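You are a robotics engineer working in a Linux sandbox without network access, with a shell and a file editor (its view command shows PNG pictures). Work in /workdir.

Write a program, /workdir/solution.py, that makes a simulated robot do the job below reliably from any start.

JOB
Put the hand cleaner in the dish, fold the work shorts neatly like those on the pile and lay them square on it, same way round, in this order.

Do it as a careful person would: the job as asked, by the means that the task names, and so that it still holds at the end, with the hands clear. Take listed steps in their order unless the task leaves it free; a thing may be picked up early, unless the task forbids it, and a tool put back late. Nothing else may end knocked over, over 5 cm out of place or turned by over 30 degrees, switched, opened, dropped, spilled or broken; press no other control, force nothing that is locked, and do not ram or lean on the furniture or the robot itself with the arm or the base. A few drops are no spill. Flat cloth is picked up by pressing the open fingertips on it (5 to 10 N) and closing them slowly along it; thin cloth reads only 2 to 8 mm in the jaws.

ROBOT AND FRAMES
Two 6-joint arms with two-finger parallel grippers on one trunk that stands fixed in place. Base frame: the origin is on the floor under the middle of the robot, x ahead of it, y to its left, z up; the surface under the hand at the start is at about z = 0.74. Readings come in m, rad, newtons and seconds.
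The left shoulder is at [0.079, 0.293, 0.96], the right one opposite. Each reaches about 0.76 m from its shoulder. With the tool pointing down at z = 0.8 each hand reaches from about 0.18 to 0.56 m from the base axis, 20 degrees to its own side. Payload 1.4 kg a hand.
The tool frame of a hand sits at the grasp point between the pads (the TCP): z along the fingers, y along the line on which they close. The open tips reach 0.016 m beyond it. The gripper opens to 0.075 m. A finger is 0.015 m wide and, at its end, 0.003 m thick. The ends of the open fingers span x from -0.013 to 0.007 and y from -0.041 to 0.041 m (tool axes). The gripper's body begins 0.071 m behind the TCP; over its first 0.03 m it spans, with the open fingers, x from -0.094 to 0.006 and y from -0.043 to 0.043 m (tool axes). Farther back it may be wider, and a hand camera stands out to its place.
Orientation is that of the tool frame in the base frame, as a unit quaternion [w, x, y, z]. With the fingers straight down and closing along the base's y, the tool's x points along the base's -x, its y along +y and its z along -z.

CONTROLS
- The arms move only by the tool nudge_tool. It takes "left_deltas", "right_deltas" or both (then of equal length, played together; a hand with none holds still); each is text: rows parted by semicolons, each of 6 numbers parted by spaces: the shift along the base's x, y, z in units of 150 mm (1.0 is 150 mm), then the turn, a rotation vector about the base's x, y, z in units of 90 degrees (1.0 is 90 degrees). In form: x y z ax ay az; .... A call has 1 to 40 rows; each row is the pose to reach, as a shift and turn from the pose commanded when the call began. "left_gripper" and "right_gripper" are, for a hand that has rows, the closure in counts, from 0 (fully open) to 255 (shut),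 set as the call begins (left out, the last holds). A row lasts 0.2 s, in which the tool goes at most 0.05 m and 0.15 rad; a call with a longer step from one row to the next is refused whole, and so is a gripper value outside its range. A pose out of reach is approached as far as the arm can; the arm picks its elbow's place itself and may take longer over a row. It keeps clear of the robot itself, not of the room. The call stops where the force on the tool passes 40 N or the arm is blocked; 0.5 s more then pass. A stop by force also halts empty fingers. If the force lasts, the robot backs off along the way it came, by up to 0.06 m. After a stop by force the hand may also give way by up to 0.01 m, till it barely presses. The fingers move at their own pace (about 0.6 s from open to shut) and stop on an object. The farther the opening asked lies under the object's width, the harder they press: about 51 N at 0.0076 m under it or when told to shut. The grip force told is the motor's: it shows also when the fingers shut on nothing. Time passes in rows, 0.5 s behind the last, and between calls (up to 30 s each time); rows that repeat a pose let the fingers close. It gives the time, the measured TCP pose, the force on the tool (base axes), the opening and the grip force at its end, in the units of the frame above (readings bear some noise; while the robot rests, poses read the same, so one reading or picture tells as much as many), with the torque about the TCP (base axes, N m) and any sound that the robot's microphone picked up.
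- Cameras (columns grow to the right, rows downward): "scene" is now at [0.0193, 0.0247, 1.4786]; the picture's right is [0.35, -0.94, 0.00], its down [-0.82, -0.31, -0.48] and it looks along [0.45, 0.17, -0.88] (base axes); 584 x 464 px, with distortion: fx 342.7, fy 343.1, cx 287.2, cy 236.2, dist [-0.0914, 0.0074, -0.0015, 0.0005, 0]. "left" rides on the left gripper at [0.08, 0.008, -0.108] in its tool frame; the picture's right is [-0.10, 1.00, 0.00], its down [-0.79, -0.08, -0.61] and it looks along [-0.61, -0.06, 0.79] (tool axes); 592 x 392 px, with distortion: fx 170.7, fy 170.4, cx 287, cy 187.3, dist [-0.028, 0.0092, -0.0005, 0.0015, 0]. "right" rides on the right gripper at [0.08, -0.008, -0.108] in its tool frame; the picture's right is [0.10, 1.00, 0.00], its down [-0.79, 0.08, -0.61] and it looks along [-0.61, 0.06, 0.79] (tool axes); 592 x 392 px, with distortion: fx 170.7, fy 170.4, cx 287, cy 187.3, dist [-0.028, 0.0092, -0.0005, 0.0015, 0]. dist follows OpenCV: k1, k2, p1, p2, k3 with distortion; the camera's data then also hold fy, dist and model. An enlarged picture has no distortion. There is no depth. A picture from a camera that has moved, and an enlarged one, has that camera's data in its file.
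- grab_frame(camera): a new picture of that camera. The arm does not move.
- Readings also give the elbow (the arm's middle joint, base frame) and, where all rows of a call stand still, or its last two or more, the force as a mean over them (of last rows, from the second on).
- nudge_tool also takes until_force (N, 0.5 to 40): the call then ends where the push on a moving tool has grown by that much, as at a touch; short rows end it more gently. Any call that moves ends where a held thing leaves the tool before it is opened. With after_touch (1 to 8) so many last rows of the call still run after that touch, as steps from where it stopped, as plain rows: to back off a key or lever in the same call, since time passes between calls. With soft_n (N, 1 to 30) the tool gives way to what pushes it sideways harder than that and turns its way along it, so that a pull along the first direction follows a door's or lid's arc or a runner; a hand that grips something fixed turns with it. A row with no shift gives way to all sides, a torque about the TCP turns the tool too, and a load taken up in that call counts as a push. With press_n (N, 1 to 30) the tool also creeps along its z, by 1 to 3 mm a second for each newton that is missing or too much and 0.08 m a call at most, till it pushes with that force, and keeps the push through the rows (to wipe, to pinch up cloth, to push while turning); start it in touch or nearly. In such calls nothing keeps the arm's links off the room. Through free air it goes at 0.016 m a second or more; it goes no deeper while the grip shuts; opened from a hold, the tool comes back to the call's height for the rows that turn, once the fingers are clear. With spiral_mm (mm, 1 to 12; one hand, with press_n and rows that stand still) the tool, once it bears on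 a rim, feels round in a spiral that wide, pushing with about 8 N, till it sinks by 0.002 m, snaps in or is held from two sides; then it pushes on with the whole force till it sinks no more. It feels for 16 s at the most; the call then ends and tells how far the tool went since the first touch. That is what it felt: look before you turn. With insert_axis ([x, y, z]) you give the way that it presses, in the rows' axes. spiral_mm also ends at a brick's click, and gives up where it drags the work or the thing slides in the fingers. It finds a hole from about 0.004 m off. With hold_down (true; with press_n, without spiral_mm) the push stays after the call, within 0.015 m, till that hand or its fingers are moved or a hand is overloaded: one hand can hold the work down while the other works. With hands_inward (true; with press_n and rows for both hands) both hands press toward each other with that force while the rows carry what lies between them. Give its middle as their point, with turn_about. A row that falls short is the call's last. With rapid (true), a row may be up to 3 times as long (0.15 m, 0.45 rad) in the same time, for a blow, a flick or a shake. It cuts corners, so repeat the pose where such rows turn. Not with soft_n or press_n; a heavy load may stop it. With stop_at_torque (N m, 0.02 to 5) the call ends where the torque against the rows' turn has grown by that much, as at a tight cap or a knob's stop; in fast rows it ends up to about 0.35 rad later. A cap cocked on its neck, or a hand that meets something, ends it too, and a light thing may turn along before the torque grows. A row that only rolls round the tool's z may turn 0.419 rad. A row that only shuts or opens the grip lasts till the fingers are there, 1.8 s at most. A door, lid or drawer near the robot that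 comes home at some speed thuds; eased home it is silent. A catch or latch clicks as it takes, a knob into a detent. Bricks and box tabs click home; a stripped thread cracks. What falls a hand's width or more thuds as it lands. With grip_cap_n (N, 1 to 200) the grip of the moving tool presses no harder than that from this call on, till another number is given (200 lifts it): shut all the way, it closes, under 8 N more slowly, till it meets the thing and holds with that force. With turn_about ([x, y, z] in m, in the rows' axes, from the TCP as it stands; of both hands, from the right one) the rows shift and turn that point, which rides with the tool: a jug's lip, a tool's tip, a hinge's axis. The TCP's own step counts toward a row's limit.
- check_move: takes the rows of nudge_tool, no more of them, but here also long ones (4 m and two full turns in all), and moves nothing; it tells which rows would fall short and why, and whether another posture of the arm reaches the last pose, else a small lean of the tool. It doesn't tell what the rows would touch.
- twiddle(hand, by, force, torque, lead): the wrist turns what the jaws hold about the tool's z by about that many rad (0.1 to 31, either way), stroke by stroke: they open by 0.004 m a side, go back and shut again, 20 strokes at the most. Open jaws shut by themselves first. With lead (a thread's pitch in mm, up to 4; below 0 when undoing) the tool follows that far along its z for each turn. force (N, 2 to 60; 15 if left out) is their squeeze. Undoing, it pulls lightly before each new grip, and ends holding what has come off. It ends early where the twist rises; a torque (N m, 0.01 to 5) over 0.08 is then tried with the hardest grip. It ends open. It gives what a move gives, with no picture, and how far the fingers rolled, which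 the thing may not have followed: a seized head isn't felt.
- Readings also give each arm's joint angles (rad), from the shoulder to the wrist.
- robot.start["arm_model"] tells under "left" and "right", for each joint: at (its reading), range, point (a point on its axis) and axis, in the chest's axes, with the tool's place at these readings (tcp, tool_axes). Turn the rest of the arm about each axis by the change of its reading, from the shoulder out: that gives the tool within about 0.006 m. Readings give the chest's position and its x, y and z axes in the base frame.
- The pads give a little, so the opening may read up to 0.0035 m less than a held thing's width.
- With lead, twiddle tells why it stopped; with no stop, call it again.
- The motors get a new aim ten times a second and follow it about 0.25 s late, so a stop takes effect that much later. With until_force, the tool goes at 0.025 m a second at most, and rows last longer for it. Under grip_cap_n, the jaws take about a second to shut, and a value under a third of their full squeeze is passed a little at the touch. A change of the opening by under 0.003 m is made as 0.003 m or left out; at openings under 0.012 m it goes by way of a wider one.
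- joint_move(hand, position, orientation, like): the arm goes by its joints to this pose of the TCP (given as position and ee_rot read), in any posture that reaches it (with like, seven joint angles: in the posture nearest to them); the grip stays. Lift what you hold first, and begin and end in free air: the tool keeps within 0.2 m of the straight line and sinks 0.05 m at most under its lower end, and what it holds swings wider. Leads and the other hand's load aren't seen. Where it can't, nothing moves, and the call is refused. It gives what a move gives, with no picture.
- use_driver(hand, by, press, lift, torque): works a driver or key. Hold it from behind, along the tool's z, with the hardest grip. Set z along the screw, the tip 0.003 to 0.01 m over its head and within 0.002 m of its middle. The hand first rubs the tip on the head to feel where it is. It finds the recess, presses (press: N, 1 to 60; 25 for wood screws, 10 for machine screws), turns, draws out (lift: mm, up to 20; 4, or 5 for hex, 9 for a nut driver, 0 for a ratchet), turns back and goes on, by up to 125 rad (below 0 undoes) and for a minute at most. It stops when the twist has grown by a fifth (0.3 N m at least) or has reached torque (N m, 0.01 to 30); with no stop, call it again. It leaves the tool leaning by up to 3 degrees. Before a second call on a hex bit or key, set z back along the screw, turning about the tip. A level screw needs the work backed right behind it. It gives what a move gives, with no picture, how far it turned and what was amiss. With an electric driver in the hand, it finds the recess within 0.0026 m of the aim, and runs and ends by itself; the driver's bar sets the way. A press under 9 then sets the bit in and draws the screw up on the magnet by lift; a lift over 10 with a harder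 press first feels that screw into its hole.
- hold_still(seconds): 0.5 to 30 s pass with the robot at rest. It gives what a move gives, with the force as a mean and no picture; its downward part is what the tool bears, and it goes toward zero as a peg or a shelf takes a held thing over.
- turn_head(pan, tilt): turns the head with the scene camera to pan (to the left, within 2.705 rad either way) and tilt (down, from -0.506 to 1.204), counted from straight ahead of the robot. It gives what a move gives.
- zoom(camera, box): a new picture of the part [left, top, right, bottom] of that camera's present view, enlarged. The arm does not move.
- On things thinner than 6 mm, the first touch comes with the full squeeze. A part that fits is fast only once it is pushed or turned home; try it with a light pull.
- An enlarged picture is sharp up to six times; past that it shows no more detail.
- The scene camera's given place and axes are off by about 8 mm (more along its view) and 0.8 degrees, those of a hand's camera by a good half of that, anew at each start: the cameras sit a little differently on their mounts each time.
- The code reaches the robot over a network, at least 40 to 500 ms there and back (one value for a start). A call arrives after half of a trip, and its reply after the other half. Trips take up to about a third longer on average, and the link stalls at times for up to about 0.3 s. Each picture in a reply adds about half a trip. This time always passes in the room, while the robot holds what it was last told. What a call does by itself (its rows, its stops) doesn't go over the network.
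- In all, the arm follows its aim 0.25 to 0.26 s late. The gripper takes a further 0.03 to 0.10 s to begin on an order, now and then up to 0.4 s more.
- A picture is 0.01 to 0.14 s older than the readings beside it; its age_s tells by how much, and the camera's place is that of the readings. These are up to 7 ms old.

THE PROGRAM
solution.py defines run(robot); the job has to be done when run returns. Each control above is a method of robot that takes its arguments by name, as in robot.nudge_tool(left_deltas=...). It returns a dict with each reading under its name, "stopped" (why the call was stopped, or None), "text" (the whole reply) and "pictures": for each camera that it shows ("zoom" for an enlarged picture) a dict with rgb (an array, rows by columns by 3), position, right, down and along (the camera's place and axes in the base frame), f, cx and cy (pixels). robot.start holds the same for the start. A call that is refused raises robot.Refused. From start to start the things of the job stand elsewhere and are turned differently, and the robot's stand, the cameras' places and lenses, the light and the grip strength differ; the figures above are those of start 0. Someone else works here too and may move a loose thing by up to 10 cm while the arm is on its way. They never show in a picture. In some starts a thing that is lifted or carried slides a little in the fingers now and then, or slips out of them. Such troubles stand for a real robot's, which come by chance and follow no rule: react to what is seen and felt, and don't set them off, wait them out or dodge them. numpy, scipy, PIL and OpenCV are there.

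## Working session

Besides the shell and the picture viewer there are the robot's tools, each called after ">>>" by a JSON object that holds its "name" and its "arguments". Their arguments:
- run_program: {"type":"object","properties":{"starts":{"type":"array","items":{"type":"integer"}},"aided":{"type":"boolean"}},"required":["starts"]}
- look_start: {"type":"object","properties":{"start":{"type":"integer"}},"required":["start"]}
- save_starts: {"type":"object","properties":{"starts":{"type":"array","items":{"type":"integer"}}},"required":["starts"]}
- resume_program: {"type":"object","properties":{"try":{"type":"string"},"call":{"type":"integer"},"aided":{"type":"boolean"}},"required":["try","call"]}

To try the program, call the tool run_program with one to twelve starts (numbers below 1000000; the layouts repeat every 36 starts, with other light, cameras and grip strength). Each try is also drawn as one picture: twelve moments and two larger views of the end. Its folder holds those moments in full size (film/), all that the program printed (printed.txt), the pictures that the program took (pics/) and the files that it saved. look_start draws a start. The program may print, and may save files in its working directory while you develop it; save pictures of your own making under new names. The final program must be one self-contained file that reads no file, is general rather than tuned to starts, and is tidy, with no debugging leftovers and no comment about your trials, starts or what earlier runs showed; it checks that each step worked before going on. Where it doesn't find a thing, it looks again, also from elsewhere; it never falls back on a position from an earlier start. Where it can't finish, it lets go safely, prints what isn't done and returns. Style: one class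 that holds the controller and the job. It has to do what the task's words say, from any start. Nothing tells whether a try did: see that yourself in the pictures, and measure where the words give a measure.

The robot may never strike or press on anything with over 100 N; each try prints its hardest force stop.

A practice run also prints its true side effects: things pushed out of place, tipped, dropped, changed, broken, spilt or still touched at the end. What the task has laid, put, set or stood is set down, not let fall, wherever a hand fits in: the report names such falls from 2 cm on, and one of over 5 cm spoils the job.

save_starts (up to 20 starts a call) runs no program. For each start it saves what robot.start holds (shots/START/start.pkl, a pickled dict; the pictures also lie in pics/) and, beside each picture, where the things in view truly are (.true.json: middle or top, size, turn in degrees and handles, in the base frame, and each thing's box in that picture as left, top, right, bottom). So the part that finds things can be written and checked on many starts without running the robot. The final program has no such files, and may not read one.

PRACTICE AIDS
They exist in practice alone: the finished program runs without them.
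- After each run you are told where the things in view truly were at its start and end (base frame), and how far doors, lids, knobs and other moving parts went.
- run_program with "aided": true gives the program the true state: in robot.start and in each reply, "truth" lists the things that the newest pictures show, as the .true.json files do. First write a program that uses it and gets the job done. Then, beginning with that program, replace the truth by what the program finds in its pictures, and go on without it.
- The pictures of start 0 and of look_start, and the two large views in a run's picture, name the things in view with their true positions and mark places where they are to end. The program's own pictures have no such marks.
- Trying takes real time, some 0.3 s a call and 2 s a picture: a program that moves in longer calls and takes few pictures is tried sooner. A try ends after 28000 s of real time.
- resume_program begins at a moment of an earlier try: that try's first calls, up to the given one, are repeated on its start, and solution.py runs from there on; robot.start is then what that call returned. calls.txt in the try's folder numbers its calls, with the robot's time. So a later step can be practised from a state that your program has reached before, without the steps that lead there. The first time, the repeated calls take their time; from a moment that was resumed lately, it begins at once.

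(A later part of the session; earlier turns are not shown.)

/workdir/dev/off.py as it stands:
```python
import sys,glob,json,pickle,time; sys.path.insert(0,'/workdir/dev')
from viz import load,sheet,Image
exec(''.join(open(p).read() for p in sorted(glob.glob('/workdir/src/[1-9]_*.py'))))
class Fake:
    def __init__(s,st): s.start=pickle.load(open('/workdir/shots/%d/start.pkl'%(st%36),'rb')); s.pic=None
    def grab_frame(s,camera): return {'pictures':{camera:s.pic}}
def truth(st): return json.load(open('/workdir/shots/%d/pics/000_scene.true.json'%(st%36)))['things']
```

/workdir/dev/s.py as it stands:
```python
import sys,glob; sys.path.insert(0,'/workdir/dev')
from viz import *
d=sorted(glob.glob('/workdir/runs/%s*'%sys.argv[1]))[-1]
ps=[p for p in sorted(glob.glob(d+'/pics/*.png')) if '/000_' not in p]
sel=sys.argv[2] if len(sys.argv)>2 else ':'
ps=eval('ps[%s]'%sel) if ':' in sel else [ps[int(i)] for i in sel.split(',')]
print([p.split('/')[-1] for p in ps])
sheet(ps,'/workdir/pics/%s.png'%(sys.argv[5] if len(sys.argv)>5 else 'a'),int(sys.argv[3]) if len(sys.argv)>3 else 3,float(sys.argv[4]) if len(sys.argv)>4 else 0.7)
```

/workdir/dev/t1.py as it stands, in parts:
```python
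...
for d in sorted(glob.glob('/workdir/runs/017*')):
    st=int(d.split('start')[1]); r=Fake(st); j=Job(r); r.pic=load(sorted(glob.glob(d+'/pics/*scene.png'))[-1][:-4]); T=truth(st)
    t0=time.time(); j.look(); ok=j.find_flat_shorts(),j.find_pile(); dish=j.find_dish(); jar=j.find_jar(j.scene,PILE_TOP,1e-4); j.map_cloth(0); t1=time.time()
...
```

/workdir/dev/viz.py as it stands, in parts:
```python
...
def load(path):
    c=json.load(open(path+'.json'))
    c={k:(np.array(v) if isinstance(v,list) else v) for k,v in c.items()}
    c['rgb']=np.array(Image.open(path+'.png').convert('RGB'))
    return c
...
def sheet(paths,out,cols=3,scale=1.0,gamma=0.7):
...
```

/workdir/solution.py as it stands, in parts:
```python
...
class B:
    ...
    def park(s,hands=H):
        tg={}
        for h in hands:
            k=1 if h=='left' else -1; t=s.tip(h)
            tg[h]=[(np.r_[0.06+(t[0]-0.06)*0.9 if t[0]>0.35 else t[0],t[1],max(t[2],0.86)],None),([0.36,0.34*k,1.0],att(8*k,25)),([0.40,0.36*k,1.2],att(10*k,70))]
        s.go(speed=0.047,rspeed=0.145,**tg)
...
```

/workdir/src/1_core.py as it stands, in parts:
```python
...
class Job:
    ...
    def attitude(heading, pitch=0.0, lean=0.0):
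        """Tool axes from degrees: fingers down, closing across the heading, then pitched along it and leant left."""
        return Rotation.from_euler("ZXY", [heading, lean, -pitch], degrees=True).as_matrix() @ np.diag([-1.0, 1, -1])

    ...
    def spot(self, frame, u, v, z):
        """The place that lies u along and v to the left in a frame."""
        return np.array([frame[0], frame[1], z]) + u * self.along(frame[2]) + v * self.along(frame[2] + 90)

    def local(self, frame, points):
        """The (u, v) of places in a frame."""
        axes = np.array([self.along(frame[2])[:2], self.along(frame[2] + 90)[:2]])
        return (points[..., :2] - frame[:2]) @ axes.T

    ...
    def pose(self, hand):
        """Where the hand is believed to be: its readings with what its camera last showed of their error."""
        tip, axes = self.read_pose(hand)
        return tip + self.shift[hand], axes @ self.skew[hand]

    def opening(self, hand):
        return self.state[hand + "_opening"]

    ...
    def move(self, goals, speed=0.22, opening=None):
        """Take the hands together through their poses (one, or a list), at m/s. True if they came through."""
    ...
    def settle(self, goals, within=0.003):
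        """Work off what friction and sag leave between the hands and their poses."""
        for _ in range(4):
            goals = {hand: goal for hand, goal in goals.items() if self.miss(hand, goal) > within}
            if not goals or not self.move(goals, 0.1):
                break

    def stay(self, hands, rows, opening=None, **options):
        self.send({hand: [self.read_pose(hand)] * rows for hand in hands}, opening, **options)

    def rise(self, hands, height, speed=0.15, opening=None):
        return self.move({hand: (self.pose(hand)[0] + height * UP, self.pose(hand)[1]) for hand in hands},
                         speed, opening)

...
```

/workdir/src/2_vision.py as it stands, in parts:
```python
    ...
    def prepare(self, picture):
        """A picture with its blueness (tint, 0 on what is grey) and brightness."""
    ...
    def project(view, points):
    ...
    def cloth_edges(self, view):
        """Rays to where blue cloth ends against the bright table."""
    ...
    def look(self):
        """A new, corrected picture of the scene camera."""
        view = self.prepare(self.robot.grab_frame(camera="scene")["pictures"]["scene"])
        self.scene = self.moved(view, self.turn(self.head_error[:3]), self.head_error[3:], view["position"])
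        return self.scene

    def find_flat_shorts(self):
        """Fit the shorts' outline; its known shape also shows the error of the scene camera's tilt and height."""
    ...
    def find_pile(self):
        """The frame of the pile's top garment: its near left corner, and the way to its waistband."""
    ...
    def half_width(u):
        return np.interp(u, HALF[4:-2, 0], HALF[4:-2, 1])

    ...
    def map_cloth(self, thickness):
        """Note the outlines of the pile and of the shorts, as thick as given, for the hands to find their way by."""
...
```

View /workdir/pics/a.png

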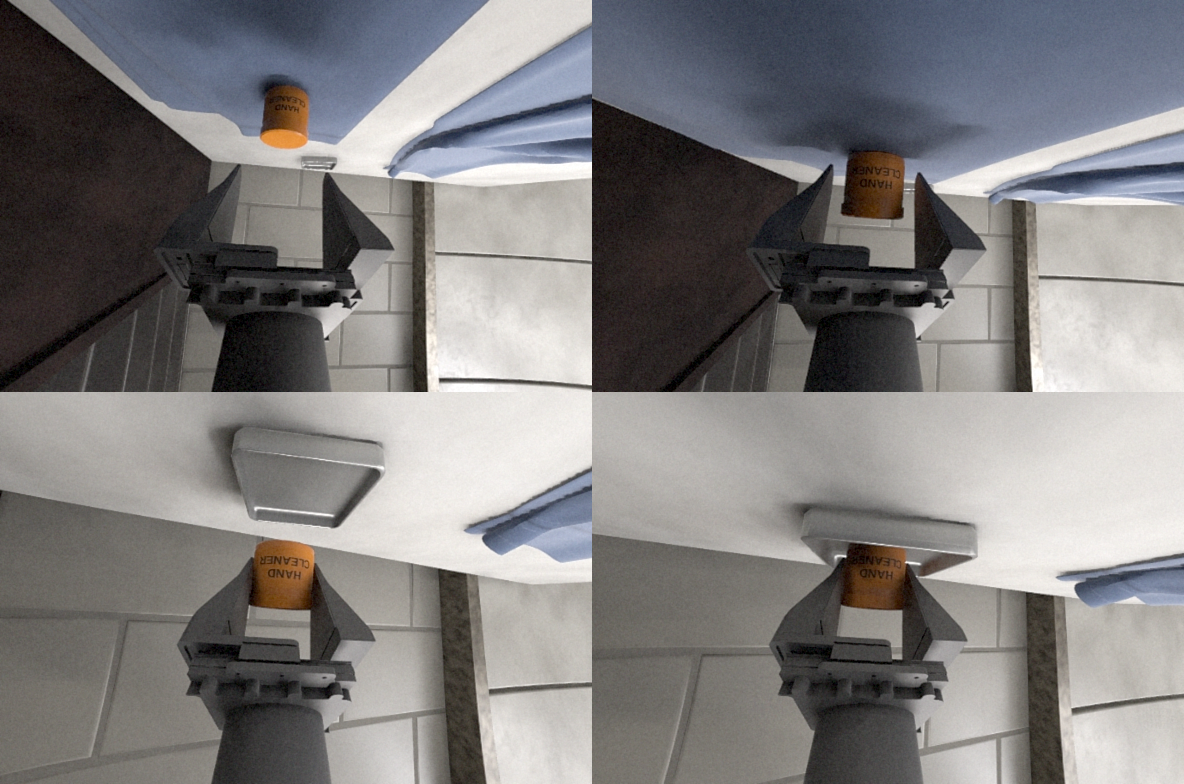

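```bash
cd /workdir; cat > src/3_cloth.py <<'EOF'

    # ------------------------------------------------------------------- cloth

    def survey(self):
        """Find the flat shorts and the pile, turning the head further where they don't show whole."""
        self.park()
        for pan, tilt in ((0.08, 1.1), (0.28, 1.1), (-0.12, 1.1), (0.1, 0.9)):
            self.state = self.robot.turn_head(pan=pan, tilt=tilt)
            self.head_error = np.zeros(6)
            self.look()
            if self.find_flat_shorts() and self.find_pile():
                self.map_cloth(0)
                return True
        return False

    def hover(self, goals, opening):
        """Bring the open hands to just above these poses, correcting their way by their cameras."""
        def above(height):
            return {hand: (tip + height * UP, axes) for hand, (tip, axes) in goals.items()}

        self.move(above(0.06), opening=WIDE)
        found = [self.locate(hand) for hand in goals]
        self.move(above(0.016), 0.12, opening)
        self.settle(above(0.014))
        return all(found)

    def pinch(self, goals, force):
        """Press the open fingertips on the cloth, close them along it and lift a little. Gives the openings."""
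        press = dict(press_n=force, insert_axis=[0, 0, -1])
        self.move({hand: (tip - 0.0012 * force * UP, axes) for hand, (tip, axes) in goals.items()}, 0.04)
        self.stay(goals, 3, **press)
        self.note("press", goals)
        self.stay(goals, 4, 0.0, **press)
        self.note("shut", goals)
        self.rise(goals, 0.035, 0.1)
        return [self.opening(hand) for hand in goals]
EOF
cat > dev/expbase.py <<'EOF'


import pickle as _pk, time as _tm
class Dev(Job):
    def __init__(s, robot, load=None):
        if load:
            s.__dict__.update(_pk.load(open(load,'rb'))); s.robot=robot; s.state=robot.start
        else:
            Job.__init__(s, robot)
    def save(s,name):
        _pk.dump({k:v for k,v in s.__dict__.items() if k not in ('robot','state')},open(name+'.pkl','wb'))
        print('saved',name,'t%.1f'%s.state['time_s'])
    def send(s,*a,**k):
        Job.send(s,*a,**k)
        for l in s.state['text'].split('\n'):
            if not l.startswith(('time_s','left_','right_','chest','head pan','left joints','right joints','hardest press','stops so far')): print('   !',l[:170])
    def note(s,tag,hands=HANDS):
        L=s.state; o=[]
        for h in hands:
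            t,a=s.pose(h); uv=s.local(s.shorts,t) if s.shorts is not None else t[:2]
            o.append('%s uv%s z%d ax%s F%s op%.1f g%.0f'%(h[0],(uv*1000).round().astype(int),t[2]*1000,a[:,2].round(2),np.round(L[h+'_ft_force']).astype(int),L[h+'_opening']*1000,L[h+'_grip_force']))
        print('%-6s t%.0f '%(tag,L['time_s'])+' | '.join(o))
    def locate(s,hand,view=None):
        s.fit_report=None; ok=Job.locate(s,hand,view)
        if s.fit_report: x,f,n=s.fit_report; print('   locate',hand,ok,np.degrees(x[:3]).round(1),(x[3:]*1000).round().astype(int),'%.2f'%f,n,'shift',(s.shift[hand]*1000).round().astype(int))
        else: print('   locate',hand,'no edges')
        return ok
    def cloth(s,r=None):
        r=r or s.robot.grab_frame(camera='scene')
        for t in r.get('truth',[]):
            if 'own_corners' in t:
                if not hasattr(s,'tf'):
                    C=np.array(t['own_corners'])[:,:2]; h=(C[0]+C[1])/2; w=(C[2]+C[3])/2; s.tf=np.r_[h,np.degrees(np.arctan2(*(w-h)[::-1]))]
                    continue
                P=np.array(t['own_corners']+[t['neck']]); print('   cloth',(np.c_[s.local(s.tf,P),P[:,2]-0.74]*1000).round().astype(int).tolist(),t['top_z'],t['lies_open'])
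    def key(s,starts):
        for k,i in enumerate(starts):
            if np.allclose(_pk.load(open('/workdir/shots/%d/start.pkl'%(i%36),'rb'))['left_position'],s.robot.start['left_position'],atol=2e-3): return k
    def zoom(s,frame=None,u=0.24,v=-0.15,r=0.34):
        c=s.spot(s.shorts if frame is None else frame,u,v,0.75); p=s.project(s.scene,c+r*np.array([[0.8,1,0],[0.8,-1,0],[-0.8,1,0],[-0.8,-1,0]]))
        lo,hi=np.maximum(p.min(0),0),np.minimum(p.max(0),[583,463])
        return s.robot.zoom(camera='scene',box=[int(lo[0]),int(lo[1]),int(hi[0]),int(hi[1])])
EOF
cat > dev/build.sh <<'EOF'
#!/bin/bash
cd /workdir; cat src/[1-8]_*.py dev/expbase.py dev/$1.py > solution.py; python -m py_compile solution.py && echo built
EOF
chmod +x dev/build.sh
cat > dev/e1.py <<'EOF'
def run(robot):
    s=Dev(robot); s.cloth(robot.start)
    u,hh,ln=[(0.11,0.11,35),(0.14,0.11,35),(0.125,0.18,35),(0.16,0.08,35)][s.key([2,3,6,8])]
    print('variant',u,hh,ln, s.survey())
    a=s.shorts[2]; w=s.half_width(u); op=0.036; ins=op/2+0.010
    goal={'left':(s.spot(s.shorts,u,w-ins,CLOTH_TOP),s.attitude(a))}
    s.move({'left':[(np.array([0.38,0.36,1.0]),s.attitude(0,25)),(goal['left'][0]+0.08*UP,goal['left'][1])]})
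    for k in range(3):
        s.hover(goal,op); s.note('hover',['left']); s.locate('left'); s.settle({'left':(goal['left'][0]+0.014*UP,goal['left'][1])})
        o=s.pinch(goal,9)[0]; s.note('lift',['left'])
        if 0.0012<o<0.0028: break
        s.stay(['left'],2,0.04)
    s.save('pinched')
    path=[(s.spot(s.shorts,u,(w-ins)*np.cos(th)-0.01*th/np.pi,0.755+hh*np.sin(th)),s.attitude(a,0,ln*min(1,th/0.8))) for th in np.radians([30,45,60,90,120,145,165,180])]
    s.move({'left':path[:4]},0.15); s.move({'left':path[4:7]},0.15); s.move({'left':path[7]},0.1); s.note('laid',['left'])
    s.stay(['left'],2,0.03)
    t,ax=s.pose('left')
    s.move({'left':(t+0.06*UP-0.04*ax[:,2],ax)}); s.park(['left'])
    s.cloth(s.zoom())
EOF
dev/build.sh e1
```

```text
built
```

>>> {"name": "run_program", "arguments": {"starts": [2,3], "aided": true}}

```text
start 2: the program ran to its end; ended at 60 s after 46 calls; force stops 0; side effects: none; picture: runs/018_start2/film.png
truly, at the start (base frame, m): hand cleaner middle [0.371, -0.301, 0.798], turned -89.0 degrees; dish top [0.72, -0.162, 0.744], turned -78.0 degrees; blue work shorts middle [0.468, 0.24, 0.743], its own corners (two of the hem, then the upper outer ends) [[0.214, 0.544, 0.746], [0.247, -0.089, 0.746], [0.72, 0.054, 0.747], [0.699, 0.447, 0.751]], the middle of its top edge [0.71, 0.252, 0.742], 100% lying open; folded blue shorts middle [0.376, -0.344, 0.764], turned -88.0 degrees; folded blue shorts middle [0.356, -0.347, 0.748], turned -90.0 degrees
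truly, at the end (base frame, m): hand cleaner middle [0.371, -0.301, 0.798], turned -89.0 degrees; dish top [0.72, -0.162, 0.744], turned -78.0 degrees; blue work shorts middle [0.457, 0.263, 0.742], its own corners (two of the hem, then the upper outer ends) [[0.213, 0.575, 0.743], [0.247, -0.073, 0.744], [0.703, 0.074, 0.745], [0.687, 0.469, 0.749]], the middle of its top edge [0.696, 0.273, 0.742], 100% lying open; folded blue shorts middle [0.376, -0.344, 0.764], turned -88.0 degrees; folded blue shorts middle [0.356, -0.347, 0.748], turned -90.0 degrees
variant 0.11 0.11 35 True
   locate left True [ 1.6 -1.8  1.1] [13 -5 -1] 0.93 289 shift [13 -5 -1]
hover  t12 l uv[111 282] z758 ax[ 0.  0. -1.] F[ 2  1 -1] op36.1 g0
   locate left True [ 0.7  0.2 -0.7] [ 3 -1  1] 0.98 295 shift [16 -6  0]
press  t16 l uv[111 282] z741 ax[ 0.  0. -1.] F[-3 -3  9] op36.1 g0
shut   t22 l uv[111 280] z741 ax[ 0.   -0.01 -1.  ] F[-2 -3 12] op8.4 g7
lift   t23 l uv[106 276] z747 ax[-0.01 -0.02 -1.  ] F[ 1 -1 -3] op4.2 g45
   locate left True [-0.  -0.2  0.4] [ 0 -7  2] 0.89 299 shift [ 16 -13   1]
hover  t28 l uv[109 279] z757 ax[-0.  0. -1.] F[0 1 1] op36.1 g0
   locate left True [-0.   0.6  0.2] [ 1 -1  1] 0.98 248 shift [ 16 -14   2]
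press  t30 l uv[111 281] z743 ax[-0.01  0.   -1.  ] F[-1 -3 10] op36.1 g0
shut   t33 l uv[111 280] z743 ax[-0. -0. -1.] F[-1 -4 10] op3.7 g60
lift   t34 l uv[108 277] z752 ax[-0.01 -0.01 -1.  ] F[ 3  2 -4] op3.7 g60
   locate left True [-0.1  1.2  0.4] [ 3 -6  1] 0.95 300 shift [ 19 -20   3]
hover  t38 l uv[108 280] z758 ax[-0. -0. -1.] F[ 0 -1  1] op35.6 g0
   locate left True [ 0.3 -1.   0.2] [-1 -3  0] 0.98 251 shift [ 18 -22   2]
press  t42 l uv[113 282] z744 ax[ 0.01 -0.   -1.  ] F[-1 -2  9] op35.6 g0
shut   t44 l uv[113 281] z744 ax[ 0.01 -0.01 -1.  ] F[ 0 -1 11] op4.0 g55
lift   t45 l uv[111 278] z751 ax[-0.   -0.01 -1.  ] F[ 6  3 -3] op4.0 g54
saved pinched t46.5
laid   t54 l uv[ 111 -289] z754 ax[ 0.13  0.37 -0.92] F[-4  8  1] op39.8 g0
   cloth [[-1, 348, 3], [2, -301, 4], [465, -176, 5], [468, 219, 9], [467, 23, 2]] 0.757 1.0

start 3: the program ran to its end; ended at 74 s after 45 calls; force stops 0; side effects: none; picture: runs/018_start3/film.png
truly, at the start (base frame, m): hand cleaner middle [0.367, -0.229, 0.798], turned -87.0 degrees; dish top [0.697, -0.221, 0.744], turned -113.0 degrees; blue work shorts middle [0.468, 0.24, 0.743], its own corners (two of the hem, then the upper outer ends) [[0.214, 0.544, 0.746], [0.247, -0.089, 0.746], [0.72, 0.054, 0.747], [0.699, 0.447, 0.751]], the middle of its top edge [0.71, 0.252, 0.742], 100% lying open; folded blue shorts middle [0.373, -0.272, 0.764], turned -86.0 degrees; folded blue shorts middle [0.355, -0.273, 0.748], turned -88.0 degrees
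truly, at the end (base frame, m): hand cleaner middle [0.367, -0.229, 0.798], turned -87.0 degrees; dish top [0.697, -0.221, 0.744], turned -113.0 degrees; blue work shorts middle [0.466, 0.116, 0.746], its own corners (two of the hem, then the upper outer ends) [[0.333, 0.082, 0.764], [0.243, -0.084, 0.742], [0.71, 0.077, 0.745], [0.699, 0.093, 0.765]], the middle of its top edge [0.689, 0.273, 0.749], 51% lying open; folded blue shorts middle [0.373, -0.272, 0.764], turned -86.0 degrees
variant 0.14 0.11 35 True
   locate left True [ 0.7 -0.3  2.3] [1 7 0] 1.00 228 shift [1 7 0]
hover  t13 l uv[141 278] z758 ax[-0.    0.01 -1.  ] F[2 0 1] op36.0 g0
   locate left True [-0.1 -0.  -0.1] [-1 -1 -1] 0.92 282 shift [ 1  7 -1]
press  t17 l uv[141 277] z741 ax[-0.01  0.   -1.  ] F[-2 -1  9] op36.0 g0
shut   t20 l uv[141 274] z741 ax[-0.   -0.01 -1.  ] F[-2 -2 12] op3.7 g58
lift   t21 l uv[138 272] z748 ax[-0.01 -0.02 -1.  ] F[ 3  2 -3] op3.7 g58
   locate left True [0.1 0.2 0.8] [-1 -8  3] 0.94 281 shift [ 0 -2  2]
hover  t27 l uv[138 278] z757 ax[-0.  0. -1.] F[-3 -2  3] op35.7 g0
   locate left True [0.  0.  0.6] [-4  1  1] 1.00 288 shift [-4 -1  3]
press  t33 l uv[142 279] z745 ax[ 0.  0. -1.] F[-3 -1  9] op35.7 g0
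shut   t39 l uv[142 277] z745 ax[-0. -0. -1.] F[ 0 -1 13] op6.6 g9
lift   t40 l uv[141 276] z749 ax[-0.   -0.01 -1.  ] F[ 4  3 -3] op6.2 g7
   locate left True [-0.2 -0.   0.5] [-2 -7 -1] 0.94 265 shift [-6 -8  2]
hover  t47 l uv[139 276] z757 ax[-0. -0. -1.] F[0 0 2] op36.0 g0
   locate left True [0.  0.3 0.3] [4 0 1] 0.89 203 shift [-2 -8  3]
press  t54 l uv[146 283] z745 ax[ 0.03  0.02 -1.  ] F[-2 -2  7] op36.0 g0
shut   t56 l uv[147 282] z744 ax[ 0.03  0.01 -1.  ] F[-1 -2 11] op1.8 g58
lift   t58 l uv[141 278] z751 ax[ 0.01 -0.01 -1.  ] F[ 2  0 -3] op1.8 g58
saved pinched t57.5
laid   t66 l uv[ 142 -287] z752 ax[ 0.19  0.32 -0.93] F[ 5 -5 -1] op1.8 g58
   cloth [[95, -150, 24], [-2, -312, 2], [472, -173, 5], [462, -157, 25], [460, 23, 9]] 0.774 0.51
```

```bash
cd /workdir; python dev/s.py 018_start3 : 3 0.66
```

```text
['003_scene.png', '006_left.png', '010_left.png', '019_left.png', '022_left.png', '033_left.png', '037_left.png', '056_zoom.png']
```

View /workdir/pics/a.png

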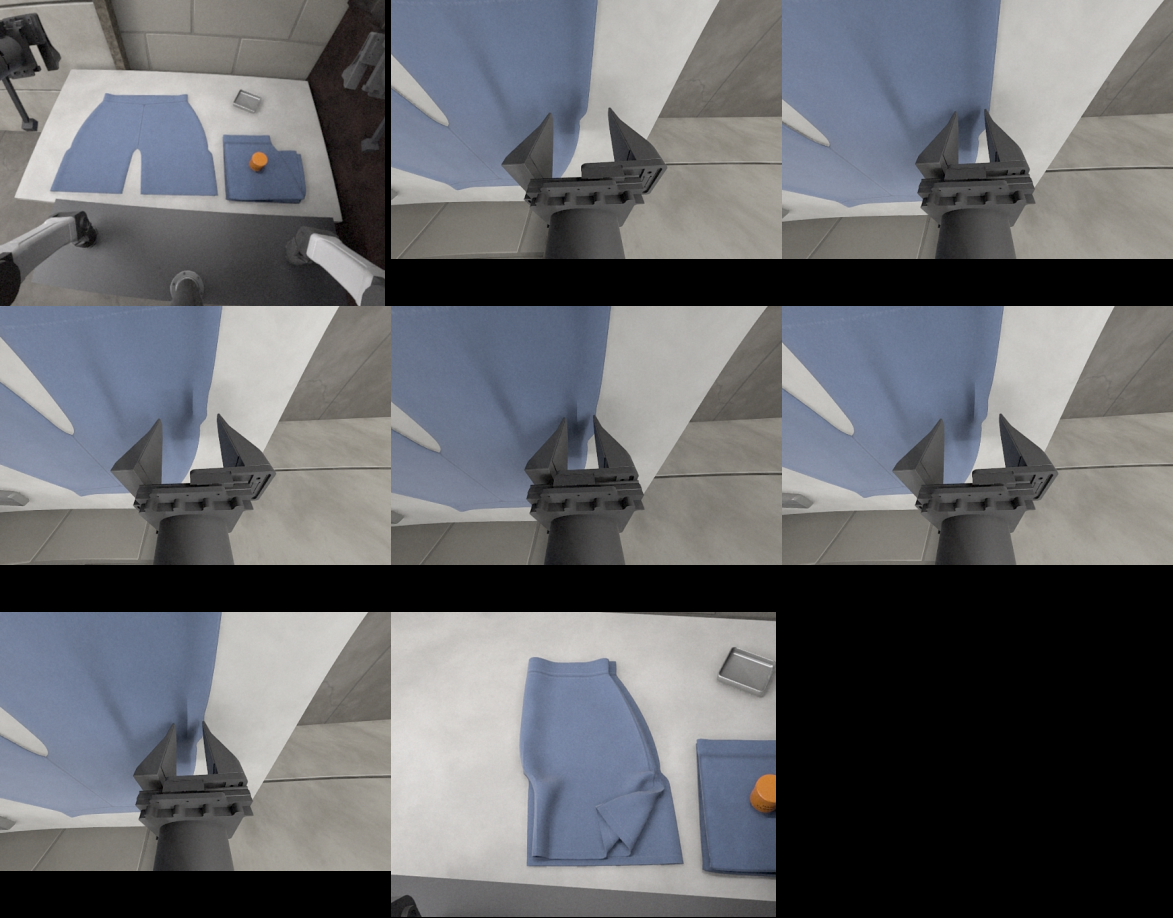

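View /workdir/runs/018_start3/film.png

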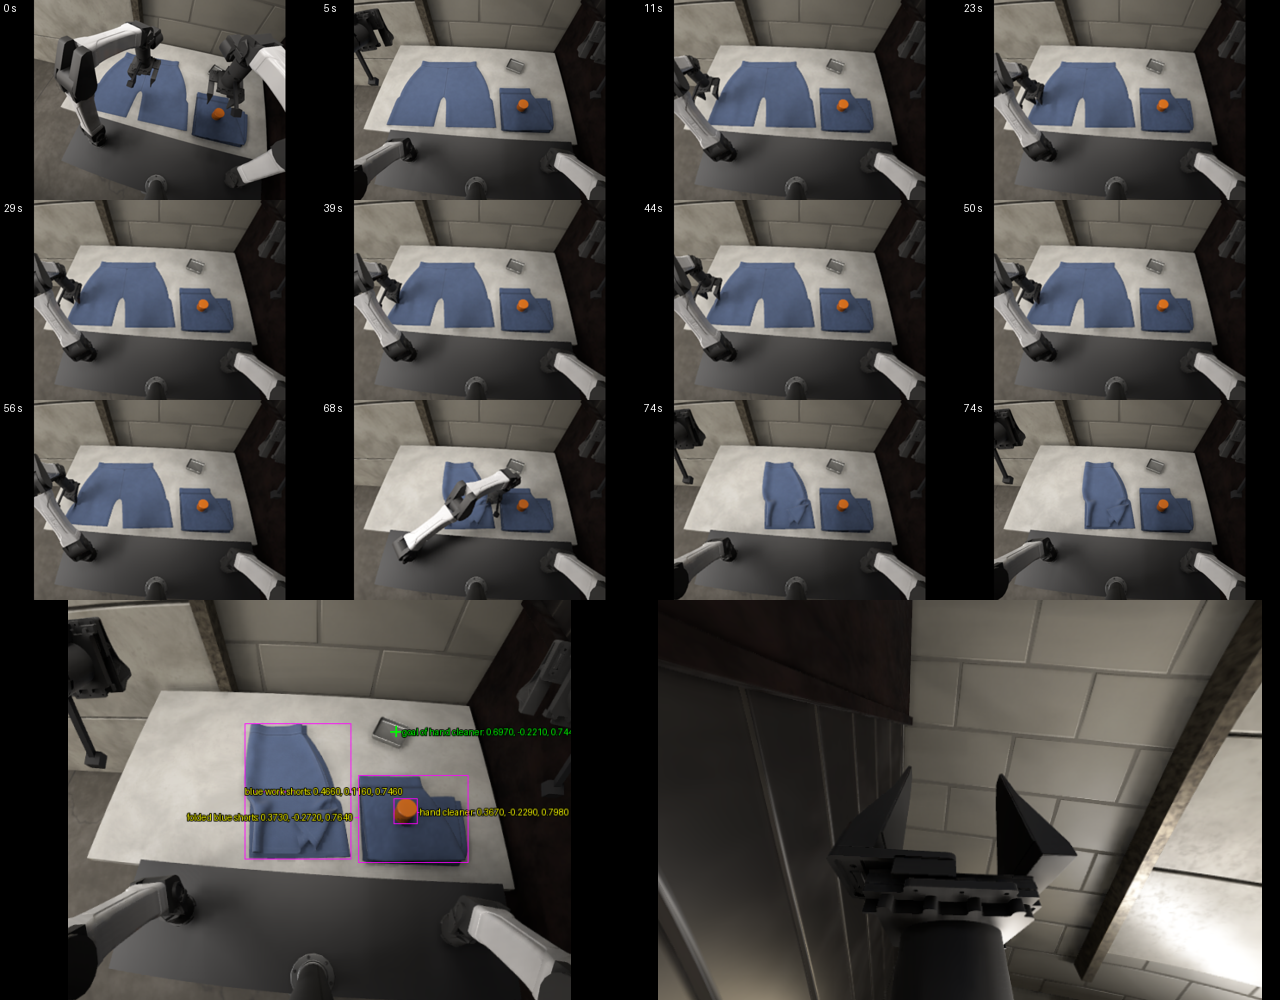

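```bash
cd /workdir; cat > dev/e1.py <<'EOF'
def run(robot):
    s=Dev(robot); s.cloth(robot.start)
    u,hh,ln,op,f=[(0.095,0.11,35,0.028,6),(0.095,0.11,35,0.036,9),(0.095,0.2,45,0.030,5),(0.08,0.15,45,0.024,7)][s.key([2,3,6,8])]
    print('variant',u,hh,ln,op,f, s.survey())
    a=s.shorts[2]; w=s.half_width(u); ins=op/2+0.010
    goal={'left':(s.spot(s.shorts,u,w-ins,CLOTH_TOP),s.attitude(a))}
    s.move({'left':[(np.array([0.38,0.36,1.0]),s.attitude(0,25)),(goal['left'][0]+0.08*UP,goal['left'][1])]})
    for k in range(3):
        s.hover(goal,op); s.note('hover',['left'])
        o=s.pinch(goal,f)[0]; s.note('lift',['left'])
        if 0.0012<o: break
        op+=0.004
    s.save('pinched')
    path=[(s.spot(s.shorts,u,(w-ins)*np.cos(th)-0.01*th/np.pi,0.755+hh*np.sin(th)),s.attitude(a,0,ln*min(1,th/0.8))) for th in np.radians([30,45,60,90,120,145,165,180])]
    s.move({'left':path[:2]},0.15); s.zoom(v=0.1); s.move({'left':path[2:4]},0.15); s.zoom(v=0.1); s.move({'left':path[4:7]},0.15); s.move({'left':path[7]},0.1); s.note('laid',['left'])
    s.stay(['left'],2,0.03)
    t,ax=s.pose('left')
    s.move({'left':(t+0.06*UP-0.04*ax[:,2],ax)}); s.park(['left'])
    s.cloth(s.zoom())
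EOF
dev/build.sh e1
```

```text
built
```

>>> {"name": "run_program", "arguments": {"starts": [2,3,6,8], "aided": true}}

```text
start 2: the program ran to its end; ended at 56 s after 38 calls; force stops 0; side effects: none; picture: runs/019_start2/film.png
truly, at the start (base frame, m): hand cleaner middle [0.371, -0.301, 0.798], turned -89.0 degrees; dish top [0.72, -0.162, 0.744], turned -78.0 degrees; blue work shorts middle [0.468, 0.24, 0.743], its own corners (two of the hem, then the upper outer ends) [[0.214, 0.544, 0.746], [0.247, -0.089, 0.746], [0.72, 0.054, 0.747], [0.699, 0.447, 0.751]], the middle of its top edge [0.71, 0.252, 0.742], 100% lying open; folded blue shorts middle [0.376, -0.344, 0.764], turned -88.0 degrees; folded blue shorts middle [0.356, -0.347, 0.748], turned -90.0 degrees
truly, at the end (base frame, m): hand cleaner middle [0.371, -0.301, 0.798], turned -89.0 degrees; dish top [0.72, -0.162, 0.744], turned -78.0 degrees; blue work shorts middle [0.459, 0.095, 0.747], its own corners (two of the hem, then the upper outer ends) [[0.239, -0.077, 0.759], [0.247, -0.096, 0.742], [0.714, 0.067, 0.745], [0.588, 0.186, 0.759]], the middle of its top edge [0.689, 0.236, 0.766], 50% lying open; folded blue shorts middle [0.376, -0.344, 0.764], turned -88.0 degrees; folded blue shorts middle [0.356, -0.347, 0.748], turned -90.0 degrees
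variant 0.095 0.11 35 0.028 6 True
   locate left True [ 2.  -1.8  0.9] [14 -5 -1] 0.98 233 shift [14 -5 -1]
hover  t11 l uv[ 94 287] z757 ax[-0.  0. -1.] F[ 0 -2  2] op28.4 g0
press  t13 l uv[ 95 287] z741 ax[-0.  0. -1.] F[-1 -1  8] op28.4 g0
shut   t19 l uv[ 94 286] z741 ax[-0.01 -0.01 -1.  ] F[-2 -1  9] op0.0 g2
lift   t20 l uv[ 89 281] z754 ax[-0.02 -0.02 -1.  ] F[-1  0 -3] op0.0 g0
   locate left True [ 0.7  0.3 -0.1] [ 0 -1  2] 0.99 270 shift [13 -6  1]
hover  t23 l uv[ 96 284] z756 ax[ 0. -0. -1.] F[ 0 -1  1] op32.3 g0
press  t26 l uv[ 96 286] z743 ax[ 0. -0. -1.] F[ 0 -2  8] op32.3 g0
shut   t32 l uv[ 97 287] z743 ax[ 0.01 -0.   -1.  ] F[-1 -2 10] op4.0 g10
lift   t33 l uv[ 91 283] z756 ax[-0.01 -0.01 -1.  ] F[ 1 -1 -3] op1.1 g60
   locate left True [-0.8 -1.1 -0.3] [ 2  4 -2] 0.94 274 shift [15 -2 -1]
hover  t36 l uv[ 94 283] z757 ax[-0.01 -0.   -1.  ] F[-4 -2  2] op35.9 g0
press  t38 l uv[ 97 286] z741 ax[ 0.  0. -1.] F[ 0 -2  8] op35.9 g0
shut   t41 l uv[ 98 285] z741 ax[ 0.  0. -1.] F[-2  0  9] op2.2 g60
lift   t42 l uv[ 91 281] z752 ax[-0.02 -0.01 -1.  ] F[ 0  0 -3] op2.2 g60
saved pinched t41.6
laid   t50 l uv[  95 -292] z756 ax[ 0.16  0.32 -0.93] F[ 3 -2  0] op2.2 g60
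   cloth [[-6, -305, 19], [1, -324, 2], [475, -184, 5], [355, -59, 19], [458, -14, 26]] 0.779 0.5

start 3: the program ran to its end; ended at 38 s after 22 calls; force stops 0; side effects: none; picture: runs/019_start3/film.png
truly, at the start (base frame, m): hand cleaner middle [0.367, -0.229, 0.798], turned -87.0 degrees; dish top [0.697, -0.221, 0.744], turned -113.0 degrees; blue work shorts middle [0.468, 0.24, 0.743], its own corners (two of the hem, then the upper outer ends) [[0.214, 0.544, 0.746], [0.247, -0.089, 0.746], [0.72, 0.054, 0.747], [0.699, 0.447, 0.751]], the middle of its top edge [0.71, 0.252, 0.742], 100% lying open; folded blue shorts middle [0.373, -0.272, 0.764], turned -86.0 degrees; folded blue shorts middle [0.355, -0.273, 0.748], turned -88.0 degrees
truly, at the end (base frame, m): hand cleaner middle [0.367, -0.229, 0.798], turned -87.0 degrees; dish top [0.697, -0.221, 0.744], turned -113.0 degrees; blue work shorts middle [0.47, 0.102, 0.746], its own corners (two of the hem, then the upper outer ends) [[0.259, -0.067, 0.754], [0.247, -0.098, 0.742], [0.716, 0.058, 0.745], [0.701, 0.099, 0.771]], the middle of its top edge [0.693, 0.256, 0.742], 53% lying open; folded blue shorts middle [0.373, -0.272, 0.764], turned -86.0 degrees
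variant 0.095 0.11 35 0.036 9 True
   locate left True [ 0.8 -0.5  2.4] [-3  8  0] 1.00 252 shift [-3  8  0]
hover  t13 l uv[ 95 281] z758 ax[-0.  0. -1.] F[1 0 3] op36.0 g0
press  t16 l uv[ 95 281] z742 ax[-0.  0. -1.] F[-2 -1 10] op36.0 g0
shut   t18 l uv[ 95 280] z742 ax[-0.01 -0.   -1.  ] F[ 0 -2 11] op1.9 g58
lift   t20 l uv[ 92 276] z752 ax[-0.01 -0.01 -1.  ] F[ 1  0 -1] op1.9 g58
saved pinched t19.8
laid   t30 l uv[  98 -290] z754 ax[ 0.15  0.33 -0.93] F[-4  9  1] op1.9 g58
   cloth [[14, -296, 14], [1, -326, 2], [477, -193, 5], [464, -151, 31], [463, 6, 2]] 0.771 0.53

start 6: the program ran to its end; ended at 32 s after 22 calls; force stops 0; side effects: none; picture: runs/019_start6/film.png
truly, at the start (base frame, m): hand cleaner middle [0.358, -0.275, 0.798], turned -92.0 degrees; dish top [0.709, -0.159, 0.744], turned -124.0 degrees; blue work shorts middle [0.468, 0.24, 0.743], its own corners (two of the hem, then the upper outer ends) [[0.214, 0.544, 0.746], [0.247, -0.089, 0.746], [0.72, 0.054, 0.747], [0.699, 0.447, 0.751]], the middle of its top edge [0.71, 0.252, 0.742], 100% lying open; folded blue shorts middle [0.361, -0.319, 0.764], turned -90.0 degrees; folded blue shorts middle [0.341, -0.32, 0.748], turned -93.0 degrees
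truly, at the end (base frame, m): hand cleaner middle [0.358, -0.275, 0.798], turned -92.0 degrees; dish top [0.709, -0.159, 0.744], turned -124.0 degrees; blue work shorts middle [0.453, 0.112, 0.747], its own corners (two of the hem, then the upper outer ends) [[0.256, -0.032, 0.762], [0.251, -0.09, 0.742], [0.715, 0.079, 0.745], [0.484, 0.293, 0.749]], the middle of its top edge [0.67, 0.262, 0.77], 52% lying open; folded blue shorts middle [0.361, -0.319, 0.764], turned -90.0 degrees
variant 0.095 0.2 45 0.03 5 True
   locate left True [-1.2 -1.7  2.2] [-2  1  0] 1.00 252 shift [-2  1  0]
hover  t10 l uv[ 93 283] z755 ax[-0.01 -0.   -1.  ] F[-2  0  1] op30.7 g0
press  t13 l uv[ 97 286] z743 ax[-0.    0.01 -1.  ] F[1 1 7] op29.6 g0
shut   t15 l uv[ 97 285] z743 ax[ 0.  0. -1.] F[1 0 8] op1.9 g52
lift   t16 l uv[ 94 282] z760 ax[-0.01 -0.   -1.  ] F[ 1  0 -3] op1.9 g53
saved pinched t15.7
laid   t24 l uv[  97 -295] z761 ax[ 0.24  0.33 -0.91] F[-5 11  1] op1.7 g53
   cloth [[13, -260, 22], [5, -318, 2], [477, -172, 5], [256, 53, 9], [441, 13, 30]] 0.781 0.52

start 8: the program ran to its end; ended at 54 s after 38 calls; force stops 0; side effects: none; picture: runs/019_start8/film.png
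truly, at the start (base frame, m): hand cleaner middle [0.371, -0.239, 0.798], turned -90.0 degrees; dish top [0.637, -0.09, 0.744], turned -113.0 degrees; blue work shorts middle [0.468, 0.24, 0.743], its own corners (two of the hem, then the upper outer ends) [[0.214, 0.544, 0.746], [0.247, -0.089, 0.746], [0.72, 0.054, 0.747], [0.699, 0.447, 0.751]], the middle of its top edge [0.71, 0.252, 0.742], 100% lying open; folded blue shorts middle [0.375, -0.283, 0.764], turned -89.0 degrees; folded blue shorts middle [0.355, -0.286, 0.748], turned -92.0 degrees; dish middle [0.637, -0.09, 0.75], turned -113.0 degrees
truly, at the end (base frame, m): hand cleaner middle [0.371, -0.239, 0.798], turned -90.0 degrees; dish top [0.637, -0.09, 0.744], turned -113.0 degrees; blue work shorts middle [0.466, 0.126, 0.747], its own corners (two of the hem, then the upper outer ends) [[0.263, -0.046, 0.763], [0.248, -0.09, 0.743], [0.718, 0.064, 0.745], [0.57, 0.274, 0.767]], the middle of its top edge [0.7, 0.262, 0.742], 55% lying open; folded blue shorts middle [0.375, -0.283, 0.764], turned -89.0 degrees; folded blue shorts middle [0.355, -0.286, 0.748], turned -92.0 degrees
variant 0.08 0.15 45 0.024 7 True
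   locate left True [ 2.9 -2.5  0.6] [  8 -28  -3] 0.72 243 shift [  8 -28  -3]
hover  t12 l uv[ 78 290] z758 ax[-0.  0. -1.] F[-2 -3  0] op24.5 g0
press  t14 l uv[ 84 293] z737 ax[ 0.01  0.01 -1.  ] F[ 0 -1  6] op24.5 g0
shut   t18 l uv[ 84 294] z736 ax[ 0.01  0.01 -1.  ] F[0 0 9] op0.0 g44
lift   t19 l uv[ 78 288] z745 ax[-0.01 -0.01 -1.  ] F[ 2  1 -3] op0.0 g44
   locate left True [-2.4 -5.8  0.5] [-5  5 -2] 0.62 293 shift [  3 -23  -5]
hover  t22 l uv[ 82 290] z759 ax[ 0. -0. -1.] F[-2 -1  1] op28.6 g0
press  t25 l uv[ 86 293] z735 ax[ 0.01  0.02 -1.  ] F[-4 -2  6] op28.6 g0
shut   t27 l uv[ 84 292] z734 ax[-0.    0.01 -1.  ] F[-2 -1  9] op0.0 g40
lift   t28 l uv[ 77 286] z744 ax[-0.03 -0.01 -1.  ] F[ 1  4 -3] op0.0 g40
   locate left True [2.1 2.6 0.6] [-2 -1  3] 0.79 254 shift [  1 -24  -2]
hover  t32 l uv[ 79 289] z758 ax[ 0.  0. -1.] F[-2 -2  2] op32.3 g0
press  t34 l uv[ 81 290] z738 ax[ 0.01  0.01 -1.  ] F[-1 -1  7] op32.3 g0
shut   t36 l uv[ 79 289] z737 ax[-0. -0. -1.] F[ 0 -1  8] op2.4 g57
lift   t37 l uv[ 75 285] z746 ax[-0.02 -0.02 -1.  ] F[ 0  0 -2] op2.0 g57
saved pinched t37.4
laid   t47 l uv[  81 -298] z757 ax[ 0.2   0.39 -0.9 ] F[ 4 -3  0] op2.4 g57
   cloth [[19, -275, 23], [2, -318, 3], [479, -187, 5], [341, 30, 27], [471, 12, 2]] 0.778 0.55
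```

```bash
cd /workdir; cat > dev/z.py <<'EOF'
import sys,glob,os; sys.path.insert(0,'/workdir/dev')
from viz import *
ds=sorted(glob.glob('/workdir/runs/%s*'%sys.argv[1]),key=os.path.getmtime); pat=sys.argv[2]; sel=sys.argv[3]
ps=[]
for d in ds: ps+=eval('sorted(glob.glob(d+"/pics/*%s.png"))[%s]'%(pat,sel))
print([p[14:].replace('/pics','') for p in ps])
sheet(ps,'/workdir/pics/a.png',int(sys.argv[4]),float(sys.argv[5]))
EOF
python dev/z.py 019 zoom -3: 3 0.6
```

```text
['019_start6/016_zoom.png', '019_start6/019_zoom.png', '019_start6/027_zoom.png', '019_start3/017_zoom.png', '019_start3/019_zoom.png', '019_start3/027_zoom.png', '019_start8/035_zoom.png', '019_start8/038_zoom.png', '019_start8/046_zoom.png', '019_start2/036_zoom.png', '019_start2/038_zoom.png', '019_start2/046_zoom.png']
```

View /workdir/pics/a.png

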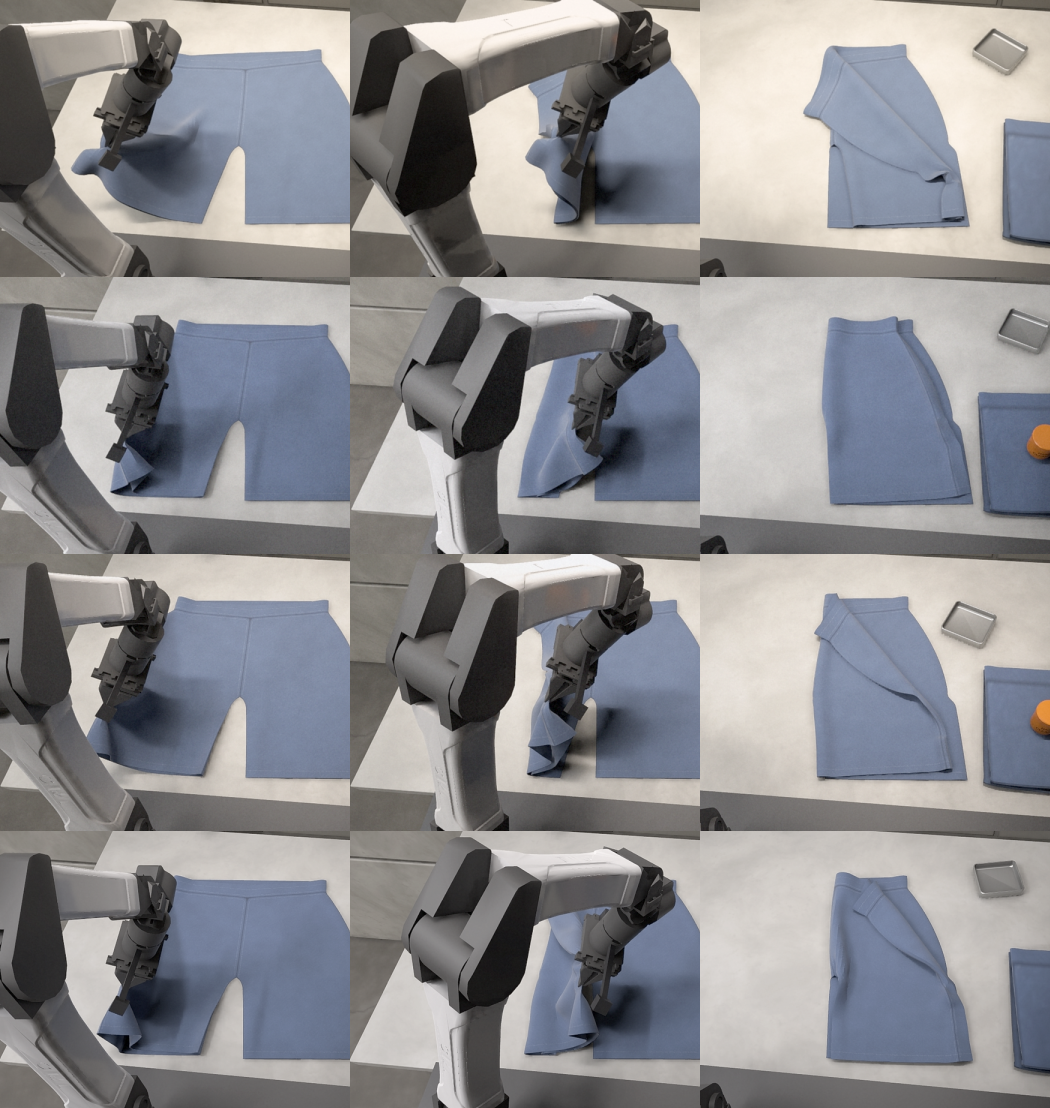

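```bash
cd /workdir; cat > dev/t2.py <<'EOF'
from off import *
import numpy as np
d=sorted(glob.glob('/workdir/runs/%s'%sys.argv[1]))[-1]; st=int(d.split('start')[1]); r=Fake(st); j=Job(r)
r.pic=load(sorted(glob.glob(d+'/pics/*scene.png'))[1][:-4]); j.look(); print(j.find_flat_shorts(), j.find_pile(), j.shorts, j.head_error.round(4)); j.map_cloth(0)
ims=[]
for p in [sorted(glob.glob(d+'/pics/*scene.png'))[1]]+sorted(glob.glob(d+'/pics/*left.png'))[1:3]:
    v=j.prepare(load(p[:-4])); rays=j.cloth_edges(v); im=v['rgb'].copy()
    for u,w in j.project(v,v['position']+rays).round().astype(int):
        if 0<=w<im.shape[0] and 0<=u<im.shape[1]: im[w,u]=(255,0,0)
    ims.append(im)
ims.append(np.clip((v['tint'][...,None]+0.2)*300,0,255).astype(np.uint8).repeat(3,2))
sheet(ims,'/workdir/pics/a.png',2,1.0,1.0)
EOF
cd dev; python t2.py 019_start8
```

```text
True True [0.23330591 0.22052433 3.33237226] [-0.0008 -0.0116  0.      0.      0.      0.0046]
```

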